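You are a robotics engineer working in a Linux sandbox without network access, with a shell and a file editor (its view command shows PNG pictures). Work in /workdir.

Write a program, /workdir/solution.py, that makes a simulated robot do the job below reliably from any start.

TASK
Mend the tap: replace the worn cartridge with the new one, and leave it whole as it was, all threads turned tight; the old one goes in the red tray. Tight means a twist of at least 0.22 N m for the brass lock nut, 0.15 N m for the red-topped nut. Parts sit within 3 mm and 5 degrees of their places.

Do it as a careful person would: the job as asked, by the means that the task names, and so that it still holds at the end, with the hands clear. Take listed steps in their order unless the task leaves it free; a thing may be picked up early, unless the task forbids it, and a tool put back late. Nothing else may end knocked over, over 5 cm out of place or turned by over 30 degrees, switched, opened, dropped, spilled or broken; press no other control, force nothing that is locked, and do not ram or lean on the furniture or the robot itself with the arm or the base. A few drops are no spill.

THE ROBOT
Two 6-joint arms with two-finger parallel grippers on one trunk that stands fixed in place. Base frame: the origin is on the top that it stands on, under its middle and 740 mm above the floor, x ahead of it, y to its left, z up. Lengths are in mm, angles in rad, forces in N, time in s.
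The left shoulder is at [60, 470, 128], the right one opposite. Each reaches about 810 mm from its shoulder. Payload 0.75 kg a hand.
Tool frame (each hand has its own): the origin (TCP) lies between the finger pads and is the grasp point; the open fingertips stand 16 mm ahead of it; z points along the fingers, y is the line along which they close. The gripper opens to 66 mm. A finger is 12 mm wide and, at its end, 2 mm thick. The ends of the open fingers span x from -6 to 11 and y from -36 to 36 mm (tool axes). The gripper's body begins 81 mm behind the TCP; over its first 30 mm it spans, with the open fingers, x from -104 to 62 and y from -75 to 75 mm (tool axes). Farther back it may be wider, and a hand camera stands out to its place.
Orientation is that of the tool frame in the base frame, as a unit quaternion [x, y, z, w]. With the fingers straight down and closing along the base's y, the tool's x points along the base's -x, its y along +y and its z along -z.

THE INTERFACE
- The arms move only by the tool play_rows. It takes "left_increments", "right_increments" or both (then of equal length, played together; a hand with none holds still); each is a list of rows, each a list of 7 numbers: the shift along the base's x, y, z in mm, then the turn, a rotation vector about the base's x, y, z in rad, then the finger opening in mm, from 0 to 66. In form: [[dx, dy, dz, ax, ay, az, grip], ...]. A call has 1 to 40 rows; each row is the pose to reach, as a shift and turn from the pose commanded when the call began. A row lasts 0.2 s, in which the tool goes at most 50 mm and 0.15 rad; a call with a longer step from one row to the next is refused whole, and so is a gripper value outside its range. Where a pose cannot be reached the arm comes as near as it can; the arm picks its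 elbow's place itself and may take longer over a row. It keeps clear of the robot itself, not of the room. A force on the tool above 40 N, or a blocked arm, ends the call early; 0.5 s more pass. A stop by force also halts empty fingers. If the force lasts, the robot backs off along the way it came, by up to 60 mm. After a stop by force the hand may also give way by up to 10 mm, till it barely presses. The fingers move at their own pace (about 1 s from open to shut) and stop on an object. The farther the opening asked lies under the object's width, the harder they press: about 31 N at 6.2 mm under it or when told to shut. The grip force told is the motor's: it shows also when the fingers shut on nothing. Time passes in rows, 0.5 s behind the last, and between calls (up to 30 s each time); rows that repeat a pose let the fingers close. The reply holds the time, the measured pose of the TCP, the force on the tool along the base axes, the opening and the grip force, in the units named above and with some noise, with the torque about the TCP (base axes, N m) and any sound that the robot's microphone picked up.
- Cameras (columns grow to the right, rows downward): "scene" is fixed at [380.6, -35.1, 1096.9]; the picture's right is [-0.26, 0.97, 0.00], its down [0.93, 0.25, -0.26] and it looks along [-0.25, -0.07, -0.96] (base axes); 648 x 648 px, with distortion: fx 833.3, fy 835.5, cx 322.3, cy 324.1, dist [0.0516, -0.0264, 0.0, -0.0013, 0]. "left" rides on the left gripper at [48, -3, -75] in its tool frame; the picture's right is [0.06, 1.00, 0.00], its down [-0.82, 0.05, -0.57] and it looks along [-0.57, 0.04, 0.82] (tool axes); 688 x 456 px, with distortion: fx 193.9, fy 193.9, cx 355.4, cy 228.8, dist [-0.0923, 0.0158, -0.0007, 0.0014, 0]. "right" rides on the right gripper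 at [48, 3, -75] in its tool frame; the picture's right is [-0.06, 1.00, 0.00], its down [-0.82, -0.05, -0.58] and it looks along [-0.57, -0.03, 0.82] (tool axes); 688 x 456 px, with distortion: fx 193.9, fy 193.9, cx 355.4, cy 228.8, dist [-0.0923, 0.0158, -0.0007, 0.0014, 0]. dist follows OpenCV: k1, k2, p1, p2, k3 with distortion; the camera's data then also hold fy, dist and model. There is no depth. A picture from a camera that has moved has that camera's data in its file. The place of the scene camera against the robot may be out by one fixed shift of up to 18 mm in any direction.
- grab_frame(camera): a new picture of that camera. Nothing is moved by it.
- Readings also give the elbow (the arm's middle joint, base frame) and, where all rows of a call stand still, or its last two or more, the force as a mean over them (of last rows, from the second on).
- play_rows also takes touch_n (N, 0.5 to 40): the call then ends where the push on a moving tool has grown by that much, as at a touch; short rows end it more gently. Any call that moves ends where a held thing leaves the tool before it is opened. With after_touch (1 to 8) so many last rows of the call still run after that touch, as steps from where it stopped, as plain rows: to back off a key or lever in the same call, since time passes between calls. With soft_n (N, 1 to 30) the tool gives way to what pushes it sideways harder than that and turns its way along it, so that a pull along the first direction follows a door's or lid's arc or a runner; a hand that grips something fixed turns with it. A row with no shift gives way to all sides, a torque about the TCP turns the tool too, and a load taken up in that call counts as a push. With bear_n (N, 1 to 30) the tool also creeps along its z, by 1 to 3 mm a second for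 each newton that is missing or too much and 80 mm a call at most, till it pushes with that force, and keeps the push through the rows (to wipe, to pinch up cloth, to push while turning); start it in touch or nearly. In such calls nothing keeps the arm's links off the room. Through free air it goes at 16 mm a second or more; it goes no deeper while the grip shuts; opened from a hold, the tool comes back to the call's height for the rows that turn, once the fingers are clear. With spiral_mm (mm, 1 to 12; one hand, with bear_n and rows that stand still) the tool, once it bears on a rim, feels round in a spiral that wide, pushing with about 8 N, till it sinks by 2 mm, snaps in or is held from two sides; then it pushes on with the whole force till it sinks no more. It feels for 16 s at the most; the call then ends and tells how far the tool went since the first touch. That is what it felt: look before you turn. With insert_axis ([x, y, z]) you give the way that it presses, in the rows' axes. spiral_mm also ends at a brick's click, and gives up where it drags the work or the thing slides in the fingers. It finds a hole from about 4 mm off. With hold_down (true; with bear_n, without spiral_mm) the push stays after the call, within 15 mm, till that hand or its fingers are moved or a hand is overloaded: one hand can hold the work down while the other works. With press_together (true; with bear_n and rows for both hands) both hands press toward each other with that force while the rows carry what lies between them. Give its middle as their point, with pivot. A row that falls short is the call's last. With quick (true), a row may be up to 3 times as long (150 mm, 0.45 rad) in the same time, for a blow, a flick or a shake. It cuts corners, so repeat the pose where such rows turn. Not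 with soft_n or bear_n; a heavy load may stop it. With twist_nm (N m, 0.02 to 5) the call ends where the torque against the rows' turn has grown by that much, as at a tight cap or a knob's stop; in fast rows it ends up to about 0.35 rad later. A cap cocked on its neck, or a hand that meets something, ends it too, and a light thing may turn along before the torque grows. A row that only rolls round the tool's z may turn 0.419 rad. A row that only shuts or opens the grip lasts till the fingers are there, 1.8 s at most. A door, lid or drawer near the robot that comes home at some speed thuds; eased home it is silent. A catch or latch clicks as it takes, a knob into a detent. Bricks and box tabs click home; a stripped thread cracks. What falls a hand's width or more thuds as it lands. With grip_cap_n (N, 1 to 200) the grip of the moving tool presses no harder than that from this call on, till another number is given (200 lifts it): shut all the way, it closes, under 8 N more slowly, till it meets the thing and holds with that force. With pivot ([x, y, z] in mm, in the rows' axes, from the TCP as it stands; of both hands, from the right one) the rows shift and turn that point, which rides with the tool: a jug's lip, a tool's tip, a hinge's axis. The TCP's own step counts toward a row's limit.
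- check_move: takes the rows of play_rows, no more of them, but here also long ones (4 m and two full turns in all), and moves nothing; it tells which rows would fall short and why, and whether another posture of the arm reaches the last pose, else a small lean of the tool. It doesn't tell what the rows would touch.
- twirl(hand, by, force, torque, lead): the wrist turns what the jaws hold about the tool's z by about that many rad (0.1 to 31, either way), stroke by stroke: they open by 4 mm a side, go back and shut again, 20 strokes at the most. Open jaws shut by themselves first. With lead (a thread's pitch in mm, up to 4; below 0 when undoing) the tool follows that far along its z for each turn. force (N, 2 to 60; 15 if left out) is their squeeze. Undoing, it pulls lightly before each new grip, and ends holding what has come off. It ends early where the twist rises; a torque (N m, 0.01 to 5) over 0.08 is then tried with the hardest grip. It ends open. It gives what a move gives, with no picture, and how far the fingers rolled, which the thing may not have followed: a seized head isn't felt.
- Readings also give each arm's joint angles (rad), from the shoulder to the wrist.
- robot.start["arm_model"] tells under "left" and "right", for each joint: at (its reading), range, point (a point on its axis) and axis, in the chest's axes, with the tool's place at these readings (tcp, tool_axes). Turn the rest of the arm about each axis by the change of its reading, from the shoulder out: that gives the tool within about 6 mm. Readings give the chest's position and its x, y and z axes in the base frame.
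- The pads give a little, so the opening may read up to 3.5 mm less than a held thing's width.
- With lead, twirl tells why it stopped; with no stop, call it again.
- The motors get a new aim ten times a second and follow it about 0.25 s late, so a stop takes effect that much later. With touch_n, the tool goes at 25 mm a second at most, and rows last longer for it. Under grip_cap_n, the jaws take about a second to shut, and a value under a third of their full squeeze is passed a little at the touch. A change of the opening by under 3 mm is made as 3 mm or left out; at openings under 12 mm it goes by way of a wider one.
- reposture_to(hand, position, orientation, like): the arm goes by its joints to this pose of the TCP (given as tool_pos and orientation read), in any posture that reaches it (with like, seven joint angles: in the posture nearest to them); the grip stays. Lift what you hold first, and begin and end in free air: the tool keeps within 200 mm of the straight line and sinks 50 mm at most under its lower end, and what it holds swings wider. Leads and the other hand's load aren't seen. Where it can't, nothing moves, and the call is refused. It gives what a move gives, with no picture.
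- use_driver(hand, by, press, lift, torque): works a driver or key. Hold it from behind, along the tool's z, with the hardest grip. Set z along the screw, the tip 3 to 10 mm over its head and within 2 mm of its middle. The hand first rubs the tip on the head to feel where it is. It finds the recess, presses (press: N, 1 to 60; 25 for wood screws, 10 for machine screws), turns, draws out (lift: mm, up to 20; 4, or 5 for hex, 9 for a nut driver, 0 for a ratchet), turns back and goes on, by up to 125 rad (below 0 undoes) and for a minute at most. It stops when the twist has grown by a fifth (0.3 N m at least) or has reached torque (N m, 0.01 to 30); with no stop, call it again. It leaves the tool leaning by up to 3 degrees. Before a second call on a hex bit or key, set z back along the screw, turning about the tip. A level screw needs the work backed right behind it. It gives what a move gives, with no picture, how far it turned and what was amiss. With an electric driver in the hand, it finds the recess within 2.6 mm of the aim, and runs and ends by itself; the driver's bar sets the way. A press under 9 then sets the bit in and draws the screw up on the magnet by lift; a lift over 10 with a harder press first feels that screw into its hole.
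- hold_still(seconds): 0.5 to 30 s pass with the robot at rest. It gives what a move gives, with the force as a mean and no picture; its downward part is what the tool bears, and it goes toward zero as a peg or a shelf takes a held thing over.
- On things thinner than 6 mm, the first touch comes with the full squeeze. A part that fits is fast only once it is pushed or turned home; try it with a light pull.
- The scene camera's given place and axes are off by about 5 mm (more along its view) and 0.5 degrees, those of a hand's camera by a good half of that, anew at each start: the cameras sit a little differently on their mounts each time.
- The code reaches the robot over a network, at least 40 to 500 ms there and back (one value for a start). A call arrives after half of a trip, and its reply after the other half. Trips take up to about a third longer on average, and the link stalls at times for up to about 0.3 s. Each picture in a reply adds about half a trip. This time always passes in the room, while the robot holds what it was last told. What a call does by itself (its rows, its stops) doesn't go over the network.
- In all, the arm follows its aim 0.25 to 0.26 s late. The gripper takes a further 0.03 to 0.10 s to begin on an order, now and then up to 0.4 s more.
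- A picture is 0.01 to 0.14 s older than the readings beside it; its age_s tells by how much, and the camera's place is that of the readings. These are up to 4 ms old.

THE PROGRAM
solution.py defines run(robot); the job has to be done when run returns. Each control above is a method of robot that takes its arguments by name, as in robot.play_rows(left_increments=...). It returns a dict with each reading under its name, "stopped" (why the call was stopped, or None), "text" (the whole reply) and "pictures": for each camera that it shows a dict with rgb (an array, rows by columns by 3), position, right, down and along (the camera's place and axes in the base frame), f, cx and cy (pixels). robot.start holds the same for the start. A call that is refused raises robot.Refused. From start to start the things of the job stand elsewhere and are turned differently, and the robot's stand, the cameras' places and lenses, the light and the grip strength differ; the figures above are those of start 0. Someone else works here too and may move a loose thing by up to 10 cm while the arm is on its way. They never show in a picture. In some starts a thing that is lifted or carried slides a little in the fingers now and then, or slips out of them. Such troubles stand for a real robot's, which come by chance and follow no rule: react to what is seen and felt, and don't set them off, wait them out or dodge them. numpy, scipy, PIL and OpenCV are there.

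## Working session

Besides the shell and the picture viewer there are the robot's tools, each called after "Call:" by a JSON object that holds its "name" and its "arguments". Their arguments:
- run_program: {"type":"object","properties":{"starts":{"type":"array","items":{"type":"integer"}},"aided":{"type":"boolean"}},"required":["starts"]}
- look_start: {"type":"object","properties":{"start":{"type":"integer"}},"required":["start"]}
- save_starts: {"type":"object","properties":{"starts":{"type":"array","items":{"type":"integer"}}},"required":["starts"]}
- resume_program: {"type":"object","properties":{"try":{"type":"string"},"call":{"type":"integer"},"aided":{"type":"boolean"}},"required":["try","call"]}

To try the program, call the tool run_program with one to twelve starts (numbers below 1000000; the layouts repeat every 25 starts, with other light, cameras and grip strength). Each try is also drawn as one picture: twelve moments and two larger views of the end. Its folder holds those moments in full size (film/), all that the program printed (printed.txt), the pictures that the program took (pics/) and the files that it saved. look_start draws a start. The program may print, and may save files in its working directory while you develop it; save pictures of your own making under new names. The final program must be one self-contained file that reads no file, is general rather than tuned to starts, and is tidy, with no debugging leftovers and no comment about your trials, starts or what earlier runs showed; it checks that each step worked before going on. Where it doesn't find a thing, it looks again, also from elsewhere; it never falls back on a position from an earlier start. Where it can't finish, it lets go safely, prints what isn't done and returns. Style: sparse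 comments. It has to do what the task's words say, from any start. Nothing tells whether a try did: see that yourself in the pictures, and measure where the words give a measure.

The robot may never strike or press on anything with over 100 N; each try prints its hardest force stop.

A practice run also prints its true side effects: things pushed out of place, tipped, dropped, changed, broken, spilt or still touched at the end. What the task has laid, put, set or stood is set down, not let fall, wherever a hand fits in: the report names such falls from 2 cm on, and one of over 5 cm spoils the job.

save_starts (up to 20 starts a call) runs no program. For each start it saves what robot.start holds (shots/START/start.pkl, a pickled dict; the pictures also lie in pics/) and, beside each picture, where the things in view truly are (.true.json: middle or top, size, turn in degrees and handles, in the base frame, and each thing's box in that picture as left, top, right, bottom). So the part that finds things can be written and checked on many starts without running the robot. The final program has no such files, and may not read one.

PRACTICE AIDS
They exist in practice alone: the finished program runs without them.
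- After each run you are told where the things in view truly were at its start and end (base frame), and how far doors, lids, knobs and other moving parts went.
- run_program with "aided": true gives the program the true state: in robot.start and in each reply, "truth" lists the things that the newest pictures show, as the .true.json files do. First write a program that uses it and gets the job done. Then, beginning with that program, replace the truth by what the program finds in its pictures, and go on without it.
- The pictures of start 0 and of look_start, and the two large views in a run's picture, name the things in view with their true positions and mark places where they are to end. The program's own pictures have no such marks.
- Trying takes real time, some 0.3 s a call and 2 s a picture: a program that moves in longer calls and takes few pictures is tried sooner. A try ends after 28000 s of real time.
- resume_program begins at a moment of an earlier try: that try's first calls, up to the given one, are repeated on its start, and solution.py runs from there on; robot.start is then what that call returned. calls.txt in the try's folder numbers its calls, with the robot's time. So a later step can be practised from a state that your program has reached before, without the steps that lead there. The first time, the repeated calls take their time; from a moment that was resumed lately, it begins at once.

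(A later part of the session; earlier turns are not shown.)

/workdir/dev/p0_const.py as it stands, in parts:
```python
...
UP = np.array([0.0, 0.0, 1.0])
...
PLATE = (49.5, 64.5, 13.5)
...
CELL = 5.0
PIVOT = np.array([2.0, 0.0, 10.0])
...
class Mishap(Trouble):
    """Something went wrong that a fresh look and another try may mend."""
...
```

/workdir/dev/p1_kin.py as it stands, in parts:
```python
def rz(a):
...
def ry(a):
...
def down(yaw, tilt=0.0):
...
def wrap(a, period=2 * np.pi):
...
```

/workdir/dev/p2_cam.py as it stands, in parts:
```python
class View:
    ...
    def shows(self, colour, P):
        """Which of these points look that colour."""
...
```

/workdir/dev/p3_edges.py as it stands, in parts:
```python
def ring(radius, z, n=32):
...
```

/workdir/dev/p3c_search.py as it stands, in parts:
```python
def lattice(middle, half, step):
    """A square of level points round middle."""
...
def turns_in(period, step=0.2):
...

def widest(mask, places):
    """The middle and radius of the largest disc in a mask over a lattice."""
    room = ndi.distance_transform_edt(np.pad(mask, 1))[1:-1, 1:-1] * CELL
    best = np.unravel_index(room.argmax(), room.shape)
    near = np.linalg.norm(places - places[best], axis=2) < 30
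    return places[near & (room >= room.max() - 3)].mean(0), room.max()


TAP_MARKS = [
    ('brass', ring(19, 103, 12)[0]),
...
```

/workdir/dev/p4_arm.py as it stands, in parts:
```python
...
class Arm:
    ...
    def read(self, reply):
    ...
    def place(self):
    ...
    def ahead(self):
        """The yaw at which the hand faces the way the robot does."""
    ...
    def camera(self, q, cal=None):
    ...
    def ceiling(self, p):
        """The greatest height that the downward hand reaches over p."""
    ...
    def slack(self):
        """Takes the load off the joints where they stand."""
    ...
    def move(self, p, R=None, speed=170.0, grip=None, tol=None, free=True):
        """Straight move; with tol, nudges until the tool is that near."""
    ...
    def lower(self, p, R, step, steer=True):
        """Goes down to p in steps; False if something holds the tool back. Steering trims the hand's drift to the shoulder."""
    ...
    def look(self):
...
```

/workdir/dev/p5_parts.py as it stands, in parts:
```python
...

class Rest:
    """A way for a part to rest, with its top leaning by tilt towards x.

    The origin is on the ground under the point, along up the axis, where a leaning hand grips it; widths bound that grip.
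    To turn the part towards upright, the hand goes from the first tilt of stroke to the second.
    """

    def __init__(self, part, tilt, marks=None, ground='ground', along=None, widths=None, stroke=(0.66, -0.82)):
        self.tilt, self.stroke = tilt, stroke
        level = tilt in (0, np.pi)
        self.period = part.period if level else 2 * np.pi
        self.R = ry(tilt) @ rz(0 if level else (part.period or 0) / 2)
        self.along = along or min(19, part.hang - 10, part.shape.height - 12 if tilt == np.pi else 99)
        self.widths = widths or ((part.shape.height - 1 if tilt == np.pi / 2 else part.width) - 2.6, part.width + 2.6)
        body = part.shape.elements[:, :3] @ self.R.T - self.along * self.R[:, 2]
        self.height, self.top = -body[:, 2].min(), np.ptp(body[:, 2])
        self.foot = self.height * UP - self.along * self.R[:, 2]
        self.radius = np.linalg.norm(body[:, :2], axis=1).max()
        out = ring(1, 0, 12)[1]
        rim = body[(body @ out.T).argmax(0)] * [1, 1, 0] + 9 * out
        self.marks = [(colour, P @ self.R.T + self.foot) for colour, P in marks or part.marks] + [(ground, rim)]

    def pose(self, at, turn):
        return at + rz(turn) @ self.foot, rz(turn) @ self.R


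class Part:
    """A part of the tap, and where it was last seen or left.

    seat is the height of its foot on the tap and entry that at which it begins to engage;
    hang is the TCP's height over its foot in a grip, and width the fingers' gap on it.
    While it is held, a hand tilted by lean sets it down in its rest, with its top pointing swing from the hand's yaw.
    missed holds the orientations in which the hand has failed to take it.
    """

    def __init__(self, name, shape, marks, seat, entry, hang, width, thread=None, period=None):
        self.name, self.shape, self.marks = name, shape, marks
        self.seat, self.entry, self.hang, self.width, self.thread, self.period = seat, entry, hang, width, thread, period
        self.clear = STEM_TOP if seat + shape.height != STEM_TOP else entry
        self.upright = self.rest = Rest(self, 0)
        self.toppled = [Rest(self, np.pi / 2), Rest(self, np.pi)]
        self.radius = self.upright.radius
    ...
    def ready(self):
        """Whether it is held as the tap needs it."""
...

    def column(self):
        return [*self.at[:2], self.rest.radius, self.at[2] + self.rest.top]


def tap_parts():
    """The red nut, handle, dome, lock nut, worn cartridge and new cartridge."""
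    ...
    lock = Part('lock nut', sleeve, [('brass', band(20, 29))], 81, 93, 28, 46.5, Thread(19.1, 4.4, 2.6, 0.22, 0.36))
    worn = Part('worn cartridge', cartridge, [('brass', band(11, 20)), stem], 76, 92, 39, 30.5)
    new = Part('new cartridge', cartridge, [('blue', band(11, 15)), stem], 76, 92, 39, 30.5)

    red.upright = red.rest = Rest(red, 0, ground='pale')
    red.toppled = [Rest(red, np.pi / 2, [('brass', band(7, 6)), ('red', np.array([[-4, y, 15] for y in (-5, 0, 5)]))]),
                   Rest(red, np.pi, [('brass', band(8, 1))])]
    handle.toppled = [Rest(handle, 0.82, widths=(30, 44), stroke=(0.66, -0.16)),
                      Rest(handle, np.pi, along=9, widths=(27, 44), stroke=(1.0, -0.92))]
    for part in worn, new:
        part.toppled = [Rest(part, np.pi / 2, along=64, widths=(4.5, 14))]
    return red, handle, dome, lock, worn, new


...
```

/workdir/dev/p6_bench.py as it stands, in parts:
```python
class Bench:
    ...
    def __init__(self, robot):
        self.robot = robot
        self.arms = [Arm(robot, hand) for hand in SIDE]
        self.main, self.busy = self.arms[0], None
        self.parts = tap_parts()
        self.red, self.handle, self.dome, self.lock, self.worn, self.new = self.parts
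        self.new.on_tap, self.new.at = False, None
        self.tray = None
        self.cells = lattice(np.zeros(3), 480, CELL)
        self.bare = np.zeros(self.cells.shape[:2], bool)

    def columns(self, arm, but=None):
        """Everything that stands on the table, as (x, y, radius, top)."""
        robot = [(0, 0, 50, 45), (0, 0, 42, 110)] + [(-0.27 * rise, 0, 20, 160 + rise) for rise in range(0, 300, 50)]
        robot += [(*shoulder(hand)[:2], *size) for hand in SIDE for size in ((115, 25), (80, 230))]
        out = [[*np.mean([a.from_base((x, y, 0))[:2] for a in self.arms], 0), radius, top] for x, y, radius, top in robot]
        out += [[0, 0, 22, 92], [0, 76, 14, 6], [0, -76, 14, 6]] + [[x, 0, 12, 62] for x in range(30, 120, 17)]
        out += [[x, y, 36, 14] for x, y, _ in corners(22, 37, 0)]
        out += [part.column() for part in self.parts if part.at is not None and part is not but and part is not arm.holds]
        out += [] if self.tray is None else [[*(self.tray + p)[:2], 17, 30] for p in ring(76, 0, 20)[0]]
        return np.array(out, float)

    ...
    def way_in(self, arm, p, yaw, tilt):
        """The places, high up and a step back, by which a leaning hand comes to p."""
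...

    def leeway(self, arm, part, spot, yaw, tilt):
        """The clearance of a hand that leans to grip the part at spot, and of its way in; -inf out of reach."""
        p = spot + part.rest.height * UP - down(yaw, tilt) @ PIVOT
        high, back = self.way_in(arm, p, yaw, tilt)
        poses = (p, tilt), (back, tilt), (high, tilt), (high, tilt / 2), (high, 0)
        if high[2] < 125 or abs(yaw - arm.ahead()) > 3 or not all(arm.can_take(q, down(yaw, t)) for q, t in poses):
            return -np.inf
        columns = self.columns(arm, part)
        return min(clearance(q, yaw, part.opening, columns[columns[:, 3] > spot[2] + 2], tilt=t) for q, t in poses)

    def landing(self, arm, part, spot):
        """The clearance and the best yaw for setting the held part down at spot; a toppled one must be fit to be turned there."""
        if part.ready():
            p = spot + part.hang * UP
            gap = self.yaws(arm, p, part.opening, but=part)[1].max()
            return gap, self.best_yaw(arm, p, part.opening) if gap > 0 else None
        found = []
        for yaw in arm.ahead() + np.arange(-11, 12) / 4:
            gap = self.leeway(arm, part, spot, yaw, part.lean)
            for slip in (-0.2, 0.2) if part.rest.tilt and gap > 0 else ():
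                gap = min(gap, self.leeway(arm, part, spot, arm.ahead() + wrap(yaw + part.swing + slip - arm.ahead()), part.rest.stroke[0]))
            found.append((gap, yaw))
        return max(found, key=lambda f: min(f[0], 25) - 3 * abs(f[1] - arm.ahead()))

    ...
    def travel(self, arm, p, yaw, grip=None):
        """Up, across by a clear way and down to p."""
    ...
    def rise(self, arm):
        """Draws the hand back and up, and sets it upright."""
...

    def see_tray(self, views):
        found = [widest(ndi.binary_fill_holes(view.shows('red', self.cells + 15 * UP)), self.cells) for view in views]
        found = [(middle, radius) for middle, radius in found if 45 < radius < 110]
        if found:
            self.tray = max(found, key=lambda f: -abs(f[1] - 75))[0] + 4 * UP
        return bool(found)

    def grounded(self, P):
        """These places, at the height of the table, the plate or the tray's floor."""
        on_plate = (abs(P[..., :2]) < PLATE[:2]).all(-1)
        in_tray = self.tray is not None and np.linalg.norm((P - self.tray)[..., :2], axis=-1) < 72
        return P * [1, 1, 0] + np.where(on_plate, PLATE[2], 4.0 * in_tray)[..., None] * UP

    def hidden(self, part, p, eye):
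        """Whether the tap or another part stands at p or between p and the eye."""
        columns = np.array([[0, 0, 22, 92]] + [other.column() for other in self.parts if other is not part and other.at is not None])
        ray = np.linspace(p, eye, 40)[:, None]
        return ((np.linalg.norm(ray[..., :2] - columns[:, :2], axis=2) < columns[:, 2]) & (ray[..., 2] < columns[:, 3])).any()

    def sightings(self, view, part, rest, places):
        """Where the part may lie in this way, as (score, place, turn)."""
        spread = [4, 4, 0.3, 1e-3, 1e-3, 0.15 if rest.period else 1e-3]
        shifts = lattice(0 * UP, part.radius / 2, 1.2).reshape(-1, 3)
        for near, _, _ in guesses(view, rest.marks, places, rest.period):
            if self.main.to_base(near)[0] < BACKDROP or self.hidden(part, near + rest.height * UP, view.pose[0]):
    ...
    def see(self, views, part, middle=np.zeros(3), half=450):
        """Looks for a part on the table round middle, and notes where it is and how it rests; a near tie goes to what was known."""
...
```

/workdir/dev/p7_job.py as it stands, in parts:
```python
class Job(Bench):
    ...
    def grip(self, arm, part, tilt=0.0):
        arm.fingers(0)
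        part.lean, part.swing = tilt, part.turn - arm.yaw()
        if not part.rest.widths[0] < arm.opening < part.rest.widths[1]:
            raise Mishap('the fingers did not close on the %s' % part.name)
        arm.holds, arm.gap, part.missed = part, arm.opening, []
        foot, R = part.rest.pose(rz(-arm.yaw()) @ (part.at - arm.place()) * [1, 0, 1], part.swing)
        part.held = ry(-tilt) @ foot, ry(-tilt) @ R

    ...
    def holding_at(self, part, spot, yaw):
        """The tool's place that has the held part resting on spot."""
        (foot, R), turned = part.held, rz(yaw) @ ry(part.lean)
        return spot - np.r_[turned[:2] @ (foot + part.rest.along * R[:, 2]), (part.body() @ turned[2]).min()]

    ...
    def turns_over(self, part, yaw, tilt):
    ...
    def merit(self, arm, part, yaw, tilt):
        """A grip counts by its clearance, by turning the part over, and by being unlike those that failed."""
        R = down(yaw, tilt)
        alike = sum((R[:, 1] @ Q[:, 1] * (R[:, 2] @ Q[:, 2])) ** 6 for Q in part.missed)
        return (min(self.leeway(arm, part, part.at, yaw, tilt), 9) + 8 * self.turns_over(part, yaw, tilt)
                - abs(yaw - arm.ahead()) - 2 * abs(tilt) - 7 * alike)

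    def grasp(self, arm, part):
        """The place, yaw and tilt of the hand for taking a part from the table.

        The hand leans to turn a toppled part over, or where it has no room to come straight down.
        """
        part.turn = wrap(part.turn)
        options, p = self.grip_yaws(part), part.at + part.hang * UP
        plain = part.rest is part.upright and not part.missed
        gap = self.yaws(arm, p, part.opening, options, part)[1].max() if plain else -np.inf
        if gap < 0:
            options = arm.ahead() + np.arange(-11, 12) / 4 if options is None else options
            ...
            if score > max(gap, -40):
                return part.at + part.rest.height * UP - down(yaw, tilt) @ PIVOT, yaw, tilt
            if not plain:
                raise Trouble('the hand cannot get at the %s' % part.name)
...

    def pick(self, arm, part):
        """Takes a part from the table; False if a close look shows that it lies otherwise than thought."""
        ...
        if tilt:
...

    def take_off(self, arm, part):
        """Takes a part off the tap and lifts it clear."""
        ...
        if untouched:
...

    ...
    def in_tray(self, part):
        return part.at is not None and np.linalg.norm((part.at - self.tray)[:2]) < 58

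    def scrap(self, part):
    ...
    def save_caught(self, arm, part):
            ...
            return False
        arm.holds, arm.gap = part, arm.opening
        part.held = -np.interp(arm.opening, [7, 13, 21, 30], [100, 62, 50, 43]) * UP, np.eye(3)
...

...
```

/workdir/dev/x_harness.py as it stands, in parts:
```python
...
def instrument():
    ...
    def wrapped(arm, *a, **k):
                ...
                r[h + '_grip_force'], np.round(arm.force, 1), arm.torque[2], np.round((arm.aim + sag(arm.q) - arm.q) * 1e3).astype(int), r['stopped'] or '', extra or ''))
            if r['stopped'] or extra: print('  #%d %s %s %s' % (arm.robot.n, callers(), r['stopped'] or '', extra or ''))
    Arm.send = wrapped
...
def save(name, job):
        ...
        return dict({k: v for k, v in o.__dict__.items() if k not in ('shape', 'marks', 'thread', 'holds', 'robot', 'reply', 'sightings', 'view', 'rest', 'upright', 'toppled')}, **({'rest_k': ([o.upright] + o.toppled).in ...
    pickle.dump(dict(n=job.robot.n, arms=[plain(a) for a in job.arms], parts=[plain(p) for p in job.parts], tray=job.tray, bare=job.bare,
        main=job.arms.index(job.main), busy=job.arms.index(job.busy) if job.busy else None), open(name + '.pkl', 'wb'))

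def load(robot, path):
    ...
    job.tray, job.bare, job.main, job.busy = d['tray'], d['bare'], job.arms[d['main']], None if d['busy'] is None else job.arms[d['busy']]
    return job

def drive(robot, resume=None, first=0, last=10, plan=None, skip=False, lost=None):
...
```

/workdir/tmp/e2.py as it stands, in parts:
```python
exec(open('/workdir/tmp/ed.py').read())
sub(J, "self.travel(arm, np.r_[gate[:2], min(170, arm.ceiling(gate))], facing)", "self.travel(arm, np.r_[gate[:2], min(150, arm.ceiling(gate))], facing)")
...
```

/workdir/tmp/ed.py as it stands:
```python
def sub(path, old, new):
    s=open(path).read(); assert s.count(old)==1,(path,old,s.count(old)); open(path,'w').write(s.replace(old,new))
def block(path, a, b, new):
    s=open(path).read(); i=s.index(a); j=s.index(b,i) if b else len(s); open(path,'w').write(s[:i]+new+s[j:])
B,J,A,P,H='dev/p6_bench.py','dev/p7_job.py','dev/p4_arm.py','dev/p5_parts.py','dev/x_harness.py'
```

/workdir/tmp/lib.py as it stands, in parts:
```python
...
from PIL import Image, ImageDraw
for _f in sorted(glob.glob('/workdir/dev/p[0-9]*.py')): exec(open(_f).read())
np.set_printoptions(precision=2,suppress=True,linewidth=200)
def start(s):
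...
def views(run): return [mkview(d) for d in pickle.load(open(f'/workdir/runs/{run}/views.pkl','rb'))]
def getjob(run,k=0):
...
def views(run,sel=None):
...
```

```bash
cd /workdir; cat tmp/r3.py; echo ------; cat tmp/r6.py; echo -----; cat tmp/drops.py; python3 - <<'E'
exec(open('/workdir/tmp/lib.py').read())
for p in tap_parts():
    for r in [p.upright]+p.toppled:
        p.rest=r
        print(p.name,'tilt %.2f'%r.tilt,'along',r.along,'widths',np.round(r.widths,1),'open',p.opening,'height %.1f top %.1f radius %.1f'%(r.height,r.top,r.radius),r.stroke)
E
```

```text
exec(open('/workdir/tmp/lib.py').read())
import collections,time
from multiprocessing import Pool
S=pickle.load(open('/workdir/tmp/set2.pkl','rb'))
D0=start(0)[0]
def one(d):
    v=None; out=[]
    for k,(ce,yaw,tilt) in d['tr'].items():
        ce=np.array(ce,float)
        if ce[2]>60: continue
        if tilt<20 and (hash((d['call'],k))%5): continue
        if np.linalg.norm(ce-d['pose'][0])>330: continue
        v=v or mk(d)
        uv=v.project(ce)
        if not v.inside(uv,25) or ((ce-v.pose[0])@v.pose[1])[2]<40 or not v.shows('thing',ce[None]+lattice(0*UP,8,4).reshape(-1,3)).mean()>0.2 or uv[1]>215: continue
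        j=Job(Fake(D0)); part=j.parts[k]
        for p in j.parts: p.at=None
        if ce[2]>0 and k==4 and abs(ce[2]-20)<1.5 or abs(ce[2]-48)<1.5: j.tray=ce*[1,1,0]
        pl=j.grounded(lattice(ce,40,2.5))
        r=[max(j.sightings(v,part,rest,pl),key=lambda s:s[0],default=(0,ce*0,0)) for rest in [part.upright]+part.toppled]
        true=0 if tilt<20 else 2 if tilt>150 else 1
        out.append(dict(k=k,true=true,sc=[x[0] for x in r],at=[x[1] for x in r],turn=[x[2] for x in r],ce=ce,dist=np.linalg.norm(ce-v.pose[0]),run=d['run'],call=d['call'],file=d['file']))
    return out
if __name__=='__main__':
    t=time.time()
    with Pool(2) as p: R=sum(p.map(one,S,8),[])
    pickle.dump(R,open('/workdir/tmp/r3.pkl','wb'))
    G=collections.defaultdict(list)
    for r in R: G[r['k'],r['true']].append(r)
    for key in sorted(G):
        sc=np.array([r['sc'] for r in G[key]]); t_=key[1]
        other=np.delete(sc,t_,1).max(1); seen=sc.max(1)>0.42
        print(key,'n',len(sc),'seen',seen.sum(),'right',(seen&(sc.argmax(1)==t_)).sum(),'true score q',np.quantile(sc[:,t_],[.1,.5,.9]),'other q',np.quantile(other,[.5,.9,1]),'ratio',np.sort(other[seen]/np.maximum(sc[seen,t_],.01))[::-1][:6])
    print(time.time()-t)
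------
exec(open('/workdir/tmp/lib.py').read())
import time
def log(*a): L.append(' '.join(map(str,a)))
for run,k,name in (('031_start0',0,'red'),('031_start4',0,'red'),('031_start10',0,'red'),('031_start0',2,'dome'),('031_start14',3,'lock'),('031_start15',5,'new'),('031_start12',1,'handle'),('030_start13',1,'handle'),('031_start4',4,'worn'),('031_start22',3,'lock'),('031_start11',3,'lock')):
    j=getjob(run,k); part=getattr(j,name)
    V=views(run,lambda d:part.name in d['label'] and 'recover' in d['label'])
    print('==',run,name,len(V))
    for v in V[:7]:
        part.at,part.on_tap,part.rest=None,False,part.upright; L=[]; t=time.time()
        ok=j.see([v],part); print('  ',v.call,L[-1],'%.1fs'%(time.time()-t),end=' ')
        if ok:
            arm=[a for a in sorted(j.arms,key=lambda a:a is not j.main) if a.ceiling(part.at)>140][0]; t=time.time()
            try:
                p,yaw,tilt=j.grasp(arm,part); print('grasp',arm.hand,'yaw %.2f tilt %.2f gap %.1f'%(yaw,tilt,j.leeway(arm,part,part.at,yaw,tilt)),j.turns_over(part,yaw,tilt),end=' ')
                part.lean,part.swing=tilt,part.turn-yaw
                if j.turns_over(part,yaw,tilt):
                    part.lean, part.swing = part.rest.stroke, 0.0
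                    part.rest = part.toppled[0] if part.rest.tilt == np.pi else part.upright
                s=j.free_spot(part,[arm]); print('spot',s[:2],np.round(j.landing(arm,part,s),2),'%.1fs'%(time.time()-t),end='')
            except Trouble as e: print(repr(e),end='')
        print()
-----
import sys,re,glob,ast,collections
for d in sorted(glob.glob('/workdir/runs/%s_start*'%sys.argv[1])):
    L=open(d+'/log.txt').read().split('\n'); P=open(d+'/printed.txt').read()
    steps=[];cur=None
    for l in L:
        m=re.match(r'#(\d+)',l)
        if l.startswith('===='): cur=dict(name=l[5:],first=None,slips=[],see=[]); steps.append(cur)
        elif cur is None: continue
        elif m:
            n=int(m[1]); cur['last']=n; cur['first']=cur['first'] or n
            if 'injected slip' in l or 'left the tool' in l: cur['slips'].append('%d%s@%s'%(n,'' if 'injected' in l else 'N',re.search(r'p=\[(.*?)\]',l)[1].split()[2])); cur['want']=1
        elif cur.get('want') and re.match(r'   (see|cocked|on tap)',l):
            mm=re.search(r'see .*?(\d\.\d\d) \[(.*?)\] tilt (\S+)',l)
            if mm: cur['see'].append('%s t%s'%(','.join(str(round(float(x))) for x in mm[2].split()),mm[3])); cur['want']=0
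    for s in steps:
        bad=('SKIPPED '+s['name'][2:]) in P or (s is steps[-1] and 'FAILED' in P)
        if s['slips'] or bad: print(d[-3:],'%-24s'%s['name'],'BAD' if bad else 'ok ','%d-%d'%(s['first'] or 0,s.get('last',0)),' '.join(s['slips']),'|',' ; '.join(s['see']))
red-topped nut tilt 0.00 along 11.8 widths [20.9 26.1] open 39.5 height 11.8 top 16.3 radius 12.0 (0.66, -0.82)
red-topped nut tilt 1.57 along 11.8 widths [12.9 26.1] open 39.5 height 12.0 top 24.0 radius 16.8 (0.66, -0.82)
red-topped nut tilt 3.14 along 4.5 widths [20.9 26.1] open 39.5 height 11.8 top 16.3 radius 12.0 (0.66, -0.82)
cross handle tilt 0.00 along 17.5 widths [30.5 35.7] open 49.1 height 17.5 top 28.0 radius 29.0 (0.66, -0.82)
cross handle tilt 0.82 along 17.5 widths [30 44] open 57.4 height 19.8 top 38.8 radius 27.1 (0.66, -0.16)
cross handle tilt 3.14 along 9 widths [27 44] open 57.4 height 19.0 top 28.0 radius 29.0 (1.0, -0.92)
dome cover tilt 0.00 along 19 widths [52.6 57.8] open 66 height 19.0 top 41.8 radius 28.2 (0.66, -0.82)
dome cover tilt 1.57 along 19 widths [38.2 57.8] open 66 height 28.2 top 56.4 radius 33.8 (0.66, -0.82)
dome cover tilt 3.14 along 19 widths [52.6 57.8] open 66 height 22.8 top 41.8 radius 28.2 (0.66, -0.82)
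lock nut tilt 0.00 along 18 widths [43.9 49.1] open 62.5 height 18.0 top 28.9 radius 23.5 (0.66, -0.82)
lock nut tilt 1.57 along 18 widths [25.3 49.1] open 62.5 height 23.5 top 47.0 radius 29.6 (0.66, -0.82)
lock nut tilt 3.14 along 16.9 widths [43.9 49.1] open 62.5 height 12.0 top 28.9 radius 23.5 (0.66, -0.82)
worn cartridge tilt 0.00 along 19 widths [27.9 33.1] open 46.5 height 19.0 top 88.0 radius 15.9 (0.66, -0.82)
worn cartridge tilt 1.57 along 64 widths [ 4.5 14. ] open 27.4 height 15.9 top 31.8 radius 65.9 (0.66, -0.82)
new cartridge tilt 0.00 along 19 widths [27.9 33.1] open 46.5 height 19.0 top 88.0 radius 15.9 (0.66, -0.82)
new cartridge tilt 1.57 along 64 widths [ 4.5 14. ] open 27.4 height 15.9 top 31.8 radius 65.9 (0.66, -0.82)
```

```bash
cd /workdir; timeout 550 python3 tmp/r3.py 2>&1 | tail -20; python3 tmp/drops.py 037
```

```text
(1, 0) n 49 seen 45 right 45 true score q [0.46 0.75 0.8 ] other q [0.45 0.63 0.69] ratio [0.9  0.87 0.82 0.82 0.81 0.81]
(1, 1) n 10 seen 9 right 9 true score q [0.46 0.62 0.73] other q [0.24 0.34 0.35] ratio [0.51 0.47 0.43 0.42 0.41 0.39]
(1, 2) n 17 seen 16 right 16 true score q [0.52 0.64 0.69] other q [0.46 0.51 0.58] ratio [0.91 0.8  0.79 0.79 0.76 0.76]
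(2, 0) n 20 seen 20 right 20 true score q [0.74 0.82 0.87] other q [0.42 0.52 0.62] ratio [0.69 0.63 0.62 0.61 0.59 0.56]
(2, 1) n 20 seen 16 right 16 true score q [0.3  0.61 0.69] other q [0.26 0.32 0.42] ratio [0.71 0.56 0.51 0.5  0.48 0.47]
(2, 2) n 28 seen 27 right 27 true score q [0.56 0.6  0.64] other q [0.44 0.51 0.54] ratio [0.93 0.92 0.89 0.88 0.85 0.83]
(3, 0) n 20 seen 16 right 16 true score q [0.35 0.73 0.81] other q [0.32 0.44 0.51] ratio [0.64 0.56 0.54 0.52 0.5  0.5 ]
(3, 1) n 13 seen 13 right 13 true score q [0.55 0.71 0.81] other q [0.24 0.29 0.36] ratio [0.56 0.56 0.5  0.47 0.41 0.37]
(3, 2) n 5 seen 5 right 5 true score q [0.53 0.57 0.64] other q [0.43 0.48 0.48] ratio [0.91 0.88 0.75 0.59 0.54]
(4, 0) n 18 seen 16 right 16 true score q [0.59 0.81 0.87] other q [0.2  0.25 0.3 ] ratio [0.44 0.31 0.29 0.29 0.29 0.28]
(4, 1) n 7 seen 0 right 0 true score q [0.08 0.12 0.28] other q [0.29 0.35 0.37] ratio []
(5, 0) n 46 seen 43 right 43 true score q [0.6  0.68 0.84] other q [0.   0.17 0.4 ] ratio [0.59 0.58 0.55 0.29 0.27 0.22]
(5, 1) n 42 seen 31 right 31 true score q [0.09 0.74 0.81] other q [0.11 0.38 0.4 ] ratio [0.55 0.54 0.52 0.52 0.51 0.48]
58.80733847618103
201 0 strip red-topped nut   ok  42-97 88@199.6 | 49,-102,0 t0.00
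201 1 strip cross handle     ok  98-136 107@203.3 | -61,-140,0 t0.00
201 2 strip dome cover       ok  137-235 148@204. | 136,-37,0 t3.14
201 3 strip lock nut         ok  236-333 305@202.5 | 29,-179,0 t0.00
201 4 scrap worn cartridge   BAD 334-577 345@143.8 | 
201 5 fit new cartridge      ok  578-700 589@155.7 | 34,-334,0 t1.57
201 6 fit lock nut           BAD 701-1072 711@203.2 | -108,-78,0 t1.57
201 7 fit dome cover         ok  1073-1203 1084@206.6 | 47,-182,0 t3.14
201 8 fit cross handle       ok  1204-1255 1220@208.1 | 
201 9 fit red-topped nut     ok  1256-1389 1264@209.3 | 80,-279,0 t1.57
202 0 strip red-topped nut   ok  42-116 89@193.7 | -41,-150,0 t0.00
202 2 strip dome cover       ok  145-167 158@206. | 75,-292,0 t0.00
202 3 strip lock nut         BAD 168-301 234@203.1 | 65,-287,0 t1.57
202 4 scrap worn cartridge   BAD 302-343  | 
202 5 fit new cartridge      BAD 344-416  | 
202 6 fit lock nut           BAD 417-447  | 
202 7 fit dome cover         BAD 448-624  | 
202 8 fit cross handle       ok  625-679 644@212.1 | -128,-141,0 t0.00
202 9 fit red-topped nut     ok  680-840 687@208.5 | -3,-130,0 t3.14
203 0 strip red-topped nut   ok  42-179 92@44.8 | -98,-82,0 t1.57
203 1 strip cross handle     ok  180-203 195@173. | -59,-110,0 t0.00
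203 3 strip lock nut         ok  232-319 287@186.4 | -158,-129,0 t0.00
203 7 fit dome cover         BAD 472-521 481@205.6 | 
203 8 fit cross handle       BAD 522-743  | 
203 9 fit red-topped nut     BAD 744-1499  | 
205 0 strip red-topped nut   BAD 38-100 85@196. | -253,105,0 t1.57
206 0 strip red-topped nut   ok  39-97 88@197.2 | -72,76,0 t0.00
206 2 strip dome cover       ok  124-165 135@204.1 | -110,150,0 t0.00
206 3 strip lock nut         BAD 166-258 220@204.1 | 
206 5 fit new cartridge      ok  303-358 318@156.4 | 69,-91,0 t0.00
206 6 fit lock nut           BAD 359-532 376N@60.9 | 74,16,0 t0.00
206 7 fit dome cover         ok  533-588 542@204.4 | 
206 8 fit cross handle       ok  589-635 599N@200.6 | 117,144,0 t0.00
207 0 strip red-topped nut   ok  38-126 88@197.1 | -350,329,0 t1.57
207 1 strip cross handle     ok  127-151 143@173.2 | 105,-95,0 t0.00
207 2 strip dome cover       ok  152-191 162@202.8 | -59,-140,0 t0.00
207 3 strip lock nut         ok  192-270 242@205.5 | 40,-169,0 t0.00
207 5 fit new cartridge      ok  338-414 350@153.3 | -170,-108,0 t0.00
207 9 fit red-topped nut     BAD 565-612  | 
210 0 strip red-topped nut   BAD 39-91 82@200.2 | -70,-14,0 t1.57
210 1 strip cross handle     BAD 92-338 103@204.3 | -111,-40,0 t0.82
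210 2 strip dome cover       ok  339-381 349@203.9 | -100,-110,0 t0.00
210 4 scrap worn cartridge   BAD 447-712 466@220.3 | -23,162,0 t1.57
210 5 fit new cartridge      ok  713-771 731@140.3 | -37,-191,0 t0.00
210 6 fit lock nut           ok  772-868 782@202.2 | 
210 7 fit dome cover         ok  869-999 879@204.3 | -203,-172,0 t1.57
210 8 fit cross handle       BAD 1000-1364  | 
210 9 fit red-topped nut     BAD 1365-1459  | 
211 0 strip red-topped nut   ok  42-106 98@196.9 | 16,-39,14 t0.00
211 3 strip lock nut         ok  156-304 225@201.3 | 179,-6,0 t1.57
211 4 scrap worn cartridge   ok  305-427 319@150.9 | -58,143,0 t1.57
211 5 fit new cartridge      BAD 428-683 443@144.6 | 
211 8 fit cross handle       BAD 834-943  | 
213 0 strip red-topped nut   BAD 42-364 93@196.3 | -165,331,0 t1.57
213 1 strip cross handle     ok  365-384 375@202. | -174,196,0 t0.00
213 5 fit new cartridge      ok  511-562 521@148.4 | -79,190,0 t0.00
213 6 fit lock nut           ok  563-730 572@205.5 | 182,37,0 t1.57
213 7 fit dome cover         ok  731-793 747@182.5 | 
213 9 fit red-topped nut     BAD 822-1122  | 
219 1 strip cross handle     ok  103-126 118@123. | -92,122,0 t0.00
219 4 scrap worn cartridge   BAD 219-544 235@218.7 544N@62.7 | 94,90,0 t1.57
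219 5 fit new cartridge      ok  545-626 559@151.8 | -197,202,0 t0.00
219 6 fit lock nut           ok  627-730 641@175. | 
219 8 fit cross handle       BAD 773-1061 781@213.8 | -38,227,0 t0.00
220 1 strip cross handle     ok  103-271 117@202. 262N@149.8 | 98,155,0 t3.14 ; -220,189,0 t0.00
220 2 strip dome cover       ok  272-314 282N@156.8 | 110,101,0 t0.00
220 3 strip lock nut         ok  315-384 370@201.3 | -168,80,0 t0.00
220 5 fit new cartridge      ok  422-529 434@157.1 | 60,-155,0 t1.57
220 6 fit lock nut           ok  530-730 540@234.6 | -123,226,0 t3.14
220 7 fit dome cover         BAD 731-778 739@205.1 | 
220 8 fit cross handle       ok  779-864 789@215.1 | -191,171,0 t0.82
224 0 strip red-topped nut   BAD 37-121 83@198.9 | 
224 1 strip cross handle     ok  122-176 138@174.3 | -70,-182,0 t0.82
224 2 strip dome cover       ok  177-216 186@208.6 | 102,-109,0 t0.00
224 3 strip lock nut         ok  217-297 270@189.8 | -59,-140,0 t0.00
224 5 fit new cartridge      ok  365-423 380@150. | 28,-158,0 t0.00
224 7 fit dome cover         ok  512-571 527@182.7 | 
224 8 fit cross handle       BAD 572-995 581@208.6 | -161,27,0 t3.14
224 9 fit red-topped nut     BAD 996-1032  | 
```

```bash
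cd /workdir; python3 - <<'E'
import pickle,numpy as np
R=pickle.load(open('tmp/r3.pkl','rb'))
for r in R:
    if r['true']==1 and r['k'] in (4,5) and r['sc'][1]<0.5: print(r['k'],r['run'],r['call'],r['ce'],np.round(r['sc'],2),round(r['dist']),r['file'][-25:])
E
sed -e "s#/workdir/dev/p#/workdir/bak/dev_0730/p#" tmp/lib.py > tmp/lib_old.py; sed -e 's#tmp/lib.py#tmp/lib_old.py#' -e 's#r3.pkl#r3old.pkl#' -e 's#if ce\[2\]>60: continue#if ce[2]>60 or k<4 or tilt<20: continue#' tmp/r3.py > tmp/r3old.py; ls bak/dev_0730 | head -3; python3 tmp/r3old.py
```

```text
5 031_start0 308 [  44. -132.   16.] [0.21 0.  ] 302 start0/pics/352_right.png
5 031_start0 311 [  44. -132.   16.] [0.17 0.  ] 308 start0/pics/355_right.png
5 031_start0 314 [  44. -132.   16.] [0.07 0.1 ] 282 start0/pics/358_right.png
5 031_start0 316 [  44. -132.   16.] [0.   0.22] 312 start0/pics/360_right.png
5 031_start0 318 [  44. -132.   16.] [0.06 0.19] 312 start0/pics/362_right.png
5 031_start0 320 [  44. -132.   16.] [0.   0.09] 305 start0/pics/364_right.png
4 031_start12 219 [-127.  -43.   16.] [0.31 0.21] 306 tart12/pics/259_right.png
4 031_start12 226 [-127.  -43.   16.] [0.18 0.27] 330 tart12/pics/267_right.png
5 031_start14 368 [131. 160.  16.] [0.07 0.35] 307 start14/pics/416_left.png
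5 031_start14 372 [131. 160.  16.] [0.14 0.39] 304 start14/pics/420_left.png
5 031_start14 375 [131. 160.  16.] [0.  0.2] 310 start14/pics/423_left.png
4 031_start22 261 [ 62. 237.  20.] [0.27 0.07] 256 start22/pics/303_left.png
4 031_start22 264 [ 62. 237.  20.] [0.29 0.29] 298 start22/pics/306_left.png
4 031_start22 270 [ 62. 237.  20.] [0.37 0.1 ] 274 start22/pics/312_left.png
4 031_start4 348 [-182.   69.   16.] [0.34 0.12] 268 _start4/pics/393_left.png
4 031_start4 353 [-182.   69.   16.] [0.29 0.09] 325 _start4/pics/399_left.png
5 031_start9 403 [  71. -253.   16.] [0.13 0.  ] 308 start9/pics/452_right.png
5 031_start9 409 [  71. -253.   16.] [0 0] 290 start9/pics/458_right.png
e1.py
e10.py
e11.py
(4, 1) n 7 seen 7 right 7 true score q [0.73 0.86 0.94] other q [0.29 0.35 0.37] ratio [0.44 0.43 0.35 0.33 0.32 0.31]
(5, 1) n 42 seen 42 right 42 true score q [0.61 0.77 0.82] other q [0.11 0.38 0.4 ] ratio [0.55 0.54 0.52 0.51 0.49 0.47]
5.828868389129639
```

```bash
cd /workdir; cat tmp/mkset2.py; python3 - <<'E'
import pickle
D=pickle.load(open('/workdir/runs/037_start201/views.pkl','rb'))
for t in D[3]['truth']: print(t)
E
```

```text
exec(open('/workdir/tmp/lib.py').read())
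TN={1:'cross',2:'gold',3:'brass',4:'worn',5:'new'}
S=[]
for run in sorted(glob.glob('/workdir/runs/03[01]_*')):
    run=run.split('/')[-1]; s=int(run.split('start')[1]); _,t=start(s%25)
    tap=np.array([*t['cross handle']['centre'][:2],0.])
    D=pickle.load(open(f'/workdir/runs/{run}/views.pkl','rb'))
    F=[f for f in sorted(glob.glob(f'/workdir/runs/{run}/pics/*.png'),key=lambda f:int(os.path.basename(f).split('_')[0])) if 'scene' not in f and not os.path.basename(f).startswith('000')]
    assert len(F)==len(D),(run,len(F),len(D))
    for d,f in zip(D,F):
        w=d['label'].split()
        if w[0]=='survey': continue
        tr={kk:(np.array(x['centre'])-tap,x['yaw'],x['tilt']) for kk,n in TN.items() for x in d['truth'] or [] if x['name'].startswith(n) and 'centre' in x}
        S.append(dict(d,file=f,tr=tr,run=run,step=w[0],part=w[1],where=w[-1],truth=None))
pickle.dump(S,open('/workdir/tmp/set2.pkl','wb'))
{'name': 'new cartridge', 'centre': [146.0, -302.0, 44.0], 'size': [32.0, 32.0, 88.0], 'yaw': -72.0, 'tilt': 0, 'foot_top_z': [0.0, 88.0]}
{'name': 'cross handle', 'centre': [115.0, 0.0, 138.0], 'size': [59.0, 59.0, 28.0], 'yaw': 90.0, 'tilt': 0, 'foot_top_z': [124.0, 152.0]}
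{'name': 'gold dome cover', 'centre': [115.0, 0.0, 99.0], 'size': [57.0, 57.0, 40.0], 'yaw': 90.0, 'tilt': 0, 'foot_top_z': [79.0, 119.0]}
{'name': 'red-topped nut', 'top': [-135.0, 0.0, 0.0], 'size': [1280.0, 880.0], 'yaw': 90.0}
{'name': 'scrap tray', 'top': [173.0, 219.0, 4.0], 'size': [134.0, 134.0], 'yaw': 88.0}
{'name': 'red tray', 'centre': [173.0, 219.0, 15.0], 'size': [140.0, 140.0, 30.0], 'yaw': 88.0, 'tilt': 0, 'foot_top_z': [0.0, 30.0]}
{'name': 'tap leaflet', 'centre': [-192.0, 54.0, 133.0], 'size': [420.0, 193.0, 265.0], 'yaw': 87.0, 'tilt': 0, 'foot_top_z': [0.0, 265.0]}
```

```bash
cd /workdir; python3 - <<'E'
exec(open('/workdir/tmp/ed.py').read())
block(P,'class Rest:','class Part:','''class Rest:
    """A way for a part to rest, with its top leaning by tilt towards x; the origin is on the ground under its middle.

    A leaning hand grips it at hold up its axis, with a gap within widths.
    To turn the part towards upright, the hand goes from the first tilt of stroke to the second.
    """

    def __init__(self, part, tilt, marks=None, ground='ground', hold=None, widths=None, stroke=(0.66, -0.82)):
        self.tilt, self.stroke = tilt, stroke
        level = tilt in (0, np.pi)
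        self.period = part.period if level else 2 * np.pi
        self.R = ry(tilt) @ rz(0 if level else (part.period or 0) / 2)
        self.middle = min(19, part.hang - 10, part.shape.height - 12 if tilt == np.pi else 99)
        self.widths = widths or ((part.shape.height - 1 if tilt == np.pi / 2 else part.width) - 2.6, part.width + 2.6)
        body = part.shape.elements[:, :3] @ self.R.T - self.middle * self.R[:, 2]
        self.height, self.top = -body[:, 2].min(), np.ptp(body[:, 2])
        self.foot = self.height * UP - self.middle * self.R[:, 2]
        self.hold = self.foot + (hold or self.middle) * self.R[:, 2]
        self.radius = np.linalg.norm(body[:, :2], axis=1).max()
        out = ring(1, 0, 12)[1]
        rim = body[(body @ out.T).argmax(0)] * [1, 1, 0] + 9 * out
        self.marks = [(colour, P @ self.R.T + self.foot) for colour, P in marks or part.marks] + [(ground, rim)]

    def pose(self, at, turn):
        return at + rz(turn) @ self.foot, rz(turn) @ self.R

    def gripped_from(self, at, turn, yaw, tilt):
        """The place of a leaning hand that grips it."""
        return at + rz(turn) @ self.hold - down(yaw, tilt) @ PIVOT


''')
sub(P,'''    missed holds the orientations in which the hand has failed to take it.
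''','''    missed holds the places at which, and the orientations in which, the hand has failed to take it.
''')
sub(P,'''    def column(self):
''','''    def failed_grips(self):
        return [R for at, R in self.missed if np.linalg.norm(at - self.at) < 25]

    def column(self):
''')
sub(P,'np.pi, along=9, widths','np.pi, hold=9, widths')
sub(P,'np.pi / 2, along=64, widths','np.pi / 2, hold=64, widths')
block(B,'    def leeway(','        high, back = self.way_in(arm, p, yaw, tilt)\n        poses','''    def leeway(self, arm, part, spot, turn, yaw, tilt):
        """The clearance of a hand that leans to grip the part at spot, and of its way in; -inf out of reach."""
        p = part.rest.gripped_from(spot, turn, yaw, tilt)
''')
block(B,'''            gap = self.leeway(arm, part, spot, yaw, part.lean)''','''            found.append((gap, yaw))''','''            gap = self.leeway(arm, part, spot, yaw + part.swing, yaw, part.lean)
            for slip in (-0.2, 0.2) if part.rest.tilt and gap > 0 else ():
                turn = arm.ahead() + wrap(yaw + part.swing + slip - arm.ahead())
                gap = min(gap, self.leeway(arm, part, spot, turn, turn, part.rest.stroke[0]))
''')
sub(J,'arm.holds, arm.gap, part.missed = part, arm.opening, []','arm.holds, arm.gap = part, arm.opening')
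sub(J,'part.rest.along * R','part.rest.middle * R')
sub(J,'for Q in part.missed)','for Q in part.failed_grips())')
sub(J,'self.leeway(arm, part, part.at, yaw, tilt), 9)','self.leeway(arm, part, part.at, part.turn, yaw, tilt), 9)')
sub(J,'and not part.missed\n','and not part.failed_grips()\n')
sub(J,'''                return part.at + part.rest.height * UP - down(yaw, tilt) @ PIVOT, yaw, tilt
''','''                return part.rest.gripped_from(part.at, part.turn, yaw, tilt) if tilt or part.rest.tilt else p, yaw, tilt
''')
block(J,'    def pick(self','    def take_off(','''    def close_in(self, arm, part, expected):
        """Brings the open fingers round a part and returns their yaw and tilt; None if a close look calls for another grasp."""
        p, yaw, tilt = expected
        if tilt:
            high, back = self.way_in(arm, p, yaw, tilt)
            self.travel(arm, high, yaw, part.opening)
            arm.move(high, down(yaw, tilt))
            arm.move(back, down(yaw, tilt), 120)
        else:
            self.travel(arm, np.r_[p[:2], 122], yaw, part.opening)
        view = [arm.look()]
        if not (self.see(view, part, part.at, 20) or self.see(view, part, part.at, 150)):
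            raise Mishap('the %s is not where it was' % part.name)
        p, yaw, tilt = self.grasp(arm, part) if arm.ceiling(part.at) > 130 else (part.at, 0, np.inf)
        if np.linalg.norm((p - expected[0])[:2]) > 12 or tilt != expected[2] or tilt and abs(yaw - expected[1]) > 0.35:
            if expected[2]:
                self.rise(arm)
            return None
        arm.move(np.r_[p[:2], max(part.at[2] + part.rest.top + 24, p[2] + 16)], down(yaw, tilt), tol=1.2, grip=part.opening)
        if not arm.lower(p, down(yaw, tilt), 7 if part.rest.tilt else 18):
            if not part.rest.tilt or arm.place()[2] - p[2] > 5 + part.rest.height / 2:
                raise Mishap('the fingers met something over the %s' % part.name)
            arm.slack()
        return yaw, tilt

    def pick(self, arm, part):
        """Takes a part from the table; False if it lies otherwise than thought."""
        at, grasp = part.at, self.grasp(arm, part)
        try:
            stance = self.close_in(arm, part, grasp)
            if not stance:
                return False
            self.grip(arm, part, stance[1])
        except Mishap:
            part.missed.append((at, down(*grasp[1:])))
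            raise
        if self.turns_over(part, *stance):
            part.lean, part.swing = part.rest.stroke[1], 0.0
            part.rest = part.toppled[0] if part.rest.tilt == np.pi else part.upright
        if not part.ready():
            self.rise(arm)
        return True

''')
# tray
sub(B,'''        self.tray = None
''','''        self.tray, self.tray_turn = None, 0.0
''')
sub(B,'''        out += [] if self.tray is None else [[*(self.tray + p)[:2], 17, 30] for p in ring(76, 0, 20)[0]]
''','''        if self.tray is not None:
            walls = [rz(self.tray_turn + k * np.pi / 2) @ [68, y, 0] for k in range(4) for y in np.linspace(-68, 68, 12)[1:]]
            out += [[*(self.tray + p)[:2], 8, 30] for p in walls]
''')
block(B,'    def see_tray(','    def hidden(','''    def see_tray(self, views):
        """Fits the tray's square to the cells that look red both at the table's height and at the rim's."""
        red, table = (np.array([[view.shows(colour, self.cells + z * UP) for z in (0, 30)] for view in views]) for colour in ('red', 'table'))
        votes = np.sign(red.all(1).sum(0) - table.any(1).sum(0)).astype(float)
        best = 330,
        for turn in turns_in(np.pi / 2, 0.08):
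            out = abs(lattice(0 * UP, 120, CELL) @ rz(turn)).max(2)
            score = cv2.filter2D(votes, -1, np.clip((70 - out) / 2.5, -1, 1) * (out < 85), borderType=cv2.BORDER_CONSTANT)
            if score.max() > best[0]:
                best = score.max(), self.cells[score > score.max() - 8].mean(0) + 4 * UP, turn
        log('   tray', *[np.round(b, 2) for b in best])
        if best[1:]:
            self.tray, self.tray_turn = best[1:]
        return bool(best[1:])

    def within_tray(self, P):
        return self.tray is not None and abs((P - self.tray) @ rz(self.tray_turn))[..., :2].max(-1) < 67

    def grounded(self, P):
        """These places, at the height of the table, the plate or the tray's floor."""
        on_plate = (abs(P[..., :2]) < PLATE[:2]).all(-1)
        return P * [1, 1, 0] + np.where(on_plate, PLATE[2], 4.0 * self.within_tray(P))[..., None] * UP

''')
sub(J,'''        return part.at is not None and np.linalg.norm((part.at - self.tray)[:2]) < 58
''','''        return part.at is not None and self.within_tray(part.at)
''')
block('dev/p3c_search.py','def widest(','TAP_MARKS','')
sub(H,"tray=job.tray, bare","tray=job.tray, tray_turn=job.tray_turn, bare")
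sub(H,"    return job\n","    job.tray_turn = d.get('tray_turn', 0.0)\n    return job\n")
sub(H,"""if r['stopped'] or extra: print(""","""extra = [l[:90] for l in extra if 'stops so far' not in l]
            if r['stopped'] or extra: print(""")
E
cat > tmp/t1.py <<'E'
exec(open('/workdir/tmp/lib.py').read())
import time
from multiprocessing import Pool
L=[]
def log(*a): L.append(a)
def one(run):
    run=run.split('/')[-1]; s=int(run.split('start')[1]); _,t=start(s%25)
    if 'red tray' not in t: return run+' no truth'
    tap=np.array([*t['cross handle']['centre'][:2],0.]); true=np.array(t['red tray']['centre'])-tap; ty=np.radians(t['red tray']['yaw'])
    j=getjob(run,0); old=j.tray.copy(); out='%s old %4.0f |'%(run,np.linalg.norm((old-true)[:2]))
    V=views(run,lambda d:d['label'].startswith('survey') or 'scrap' in d['label'])
    S=[v for v in V if v.label.startswith('survey')]
    for v in S: v.pose=[a for a in j.arms if a.hand==v.hand][0].camera(v.q)
    def test(vs):
        t0=time.time(); ok=j.see_tray(vs)
        return ' %4.0f/%3.0f/%3.0f'%(L[-1][1],np.linalg.norm((j.tray-true)[:2]),np.degrees(wrap(j.tray_turn-ty,np.pi/2))) if ok else ' -'
    out+=test(S)+' | singles'+''.join(test([v]) for v in S)+' | scrap'+''.join(test([v]) for v in V if v not in S and 'take_off' not in v.label)[:60]
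    return out
if __name__=='__main__':
    with Pool(2) as p:
        for o in p.map(one,sorted(glob.glob('/workdir/runs/03[57]_*'))): print(o)
E
python3 tmp/t1.py
```

```text
035_start126 old    6 | 1051/  2/ -1 | singles 1000/  3/ -1  356/  5/ -1  349/  8/ -1 1028/  2/ -1  985/  3/ -1  360/  5/ -1 1006/  2/ -1  944/  2/ -1  929/  2/ -1 1018/  1/ -1 -  892/  5/ -1 | scrap  667/  3/ -1  487/  3/ -1  866/  3/ -1  836/  3/ -1
035_start127 old   11 | 1042/  4/ -2 | singles 1023/  2/ -2 1005/  3/ -2  615/  3/ -2 1008/  3/  2 -  629/  2/  2 1019/  5/ -2  550/  6/ -2 -  813/  4/  2  987/  5/ -2 - | scrap  604/  6/  2 1019/  0/ -2  886/  3/ -2
035_start128 old    4 | 1020/  4/ -1 | singles  561/  3/ -1  825/  7/ -1 -  342/  3/ -1  584/  5/ -1 -  643/  3/ -1  877/  3/ -1 -  465/  3/ -1 -  473/  4/ -1 | scrap  646/  4/ -1 -  448/  4/  3  939/  4/ -1  597/  2/ -1  441/
035_start130 no truth
035_start133 no truth
035_start140 old    5 | 1072/  2/  1 | singles  952/  2/  1 -  550/  2/  1 1042/  2/  1  975/  2/  1  463/  1/  1  808/  4/  1  903/  3/  1 1006/  2/  1  991/  2/  1 -  970/  2/  1 | scrap  656/  4/  1  486/  2/  1  695/  4/  1  810/  4/  1
035_start141 old    9 | 1088/  1/  0 | singles  964/  1/  0  746/  8/  0 -  830/  5/  0  964/  4/  0 - 1054/  1/  0  996/  1/  0  626/  4/  0 1053/  1/  0 -  561/  5/  0 | scrap  584/  1/  0 1041/  1/  0  836/  1/  0
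035_start142 no truth
035_start143 old    8 | 1054/  4/  1 | singles  844/  4/  1  533/  2/ -3  889/  2/  1  920/  4/  1  842/  4/ -3  851/  3/  1  942/  4/  1 1005/  3/  1  861/  3/  1  449/  3/  1  866/  3/ -3 | scrap  615/  5/  1  400/  2/  1  941/  2/  1  597/  4/  1  742/  
035_start144 old    8 | 1069/  1/  1 | singles  990/  4/  1  420/ 16/ 10  527/  7/ -3  984/  4/  1  890/  7/  1  916/  1/  1  962/  1/  1  891/  4/  1  670/  2/  1 -  923/  4/  1 | scrap  595/  1/  1  688/  1/  1  780/  2/  1
035_start146 no truth
035_start148 old    8 | 1068/  3/  2 | singles  817/  3/  2  921/  1/  2  994/  2/  2 1010/  3/  2 -  960/  3/  2  999/  3/  2 -  457/  3/  2 1022/  3/  2  989/  3/  2  403/  2/  2 | scrap  636/  3/ -2  399/  1/ -2  740/  3/  2  827/  2/  2
037_start201 old    6 | 1054/  2/ -1 | singles  978/  5/ -1 -  381/  8/ -1 1024/  2/ -1  976/  3/ -1  394/  2/ -1  971/  3/ -1  942/  1/ -1  908/  2/ -1 1018/  2/ -1 -  923/  4/ -1 | scrap - - - - - - - - - - - - - - - - - - - - - - - - - - - -
037_start202 old    7 | 1038/  4/ -2 | singles 1022/  2/ -2  980/  3/ -2  593/  5/ -2 1008/  2/  2 -  620/  2/  2 1016/  3/ -2  722/  6/  2 -  912/  3/ -2  985/  5/ -2 - | scrap  952/  4/ -2  952/  4/ -2 1005/  0/ -2  931/  0/ -2  585/  
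037_start203 old    9 |  998/  4/ -1 | singles  601/  3/ -1  767/  4/ -1 - -  674/  5/ -1 -  707/  3/ -1  864/  3/ -1 -  465/  3/ -1 -  432/  4/ -1 | scrap -  449/  5/  3  938/  4/ -1  830/  4/  3
037_start205 no truth
037_start206 old    8 | 1044/  1/  1 | singles  996/  3/  1  391/  8/  1 -  994/  3/  1  963/  3/  1 1001/  1/  1  951/  1/  1  813/  4/  1 1003/  1/  1 -  728/  6/  1 | scrap  879/  3/  1  645/  4/  1  502/  2/  1 1001/  1/  1  643/  
037_start207 no truth
037_start210 old    9 | 1060/  2/  2 | singles  959/  2/  2  995/  2/  2  913/  3/ -2 1021/  2/ -2 -  922/  6/  2 -  419/ 15/ -2 1020/  2/ -2  979/  3/ -2  533/  3/ -2 | scrap  693/  2/  2  467/  2/ -2  654/  5/  2  772/  3/ -2  765/  
037_start211 old    4 | 1044/  3/  1 | singles 1013/  2/  1 1010/  4/  1  635/  3/  1 1034/  4/  1 -  605/  4/  1 1020/  3/  1  634/  6/  1 -  881/  4/  1  981/  3/  1 - | scrap  989/  3/  1  832/  4/  1  897/  3/  1  724/  4/  1  898/  
037_start213 old    7 | 1058/  2/  1 | singles 1017/  4/  1 -  703/  4/  1 1017/  4/  1  988/  4/  1  624/  3/  1  913/  3/  1  898/  3/  1 1035/  3/  1  947/  4/  1 -  973/  4/  1 | scrap  589/  2/  1  353/  2/ -4  817/  1/  1  831/  3/  1
037_start219 old    8 | 1069/  1/  1 | singles  984/  1/  1 -  412/  6/  1  993/  1/  1  887/  7/  1  968/  1/  1  994/  1/  1  947/  4/  1  972/  2/  1 -  942/  5/  1 | scrap  562/  1/  1  585/  9/  1  861/  7/  6  768/  4/  1  505/  
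037_start220 old    7 | 1050/  3/ -2 | singles  975/  2/ -2  517/ 10/  2 -  939/  3/ -2  950/  3/ -2  964/  2/ -2  960/  2/ -2  650/  4/  2  975/  2/ -2 -  578/  5/  2 | scrap  614/  8/  2 -  959/  8/  2  559/  8/  2  765/  8/  2
037_start224 no truth
```

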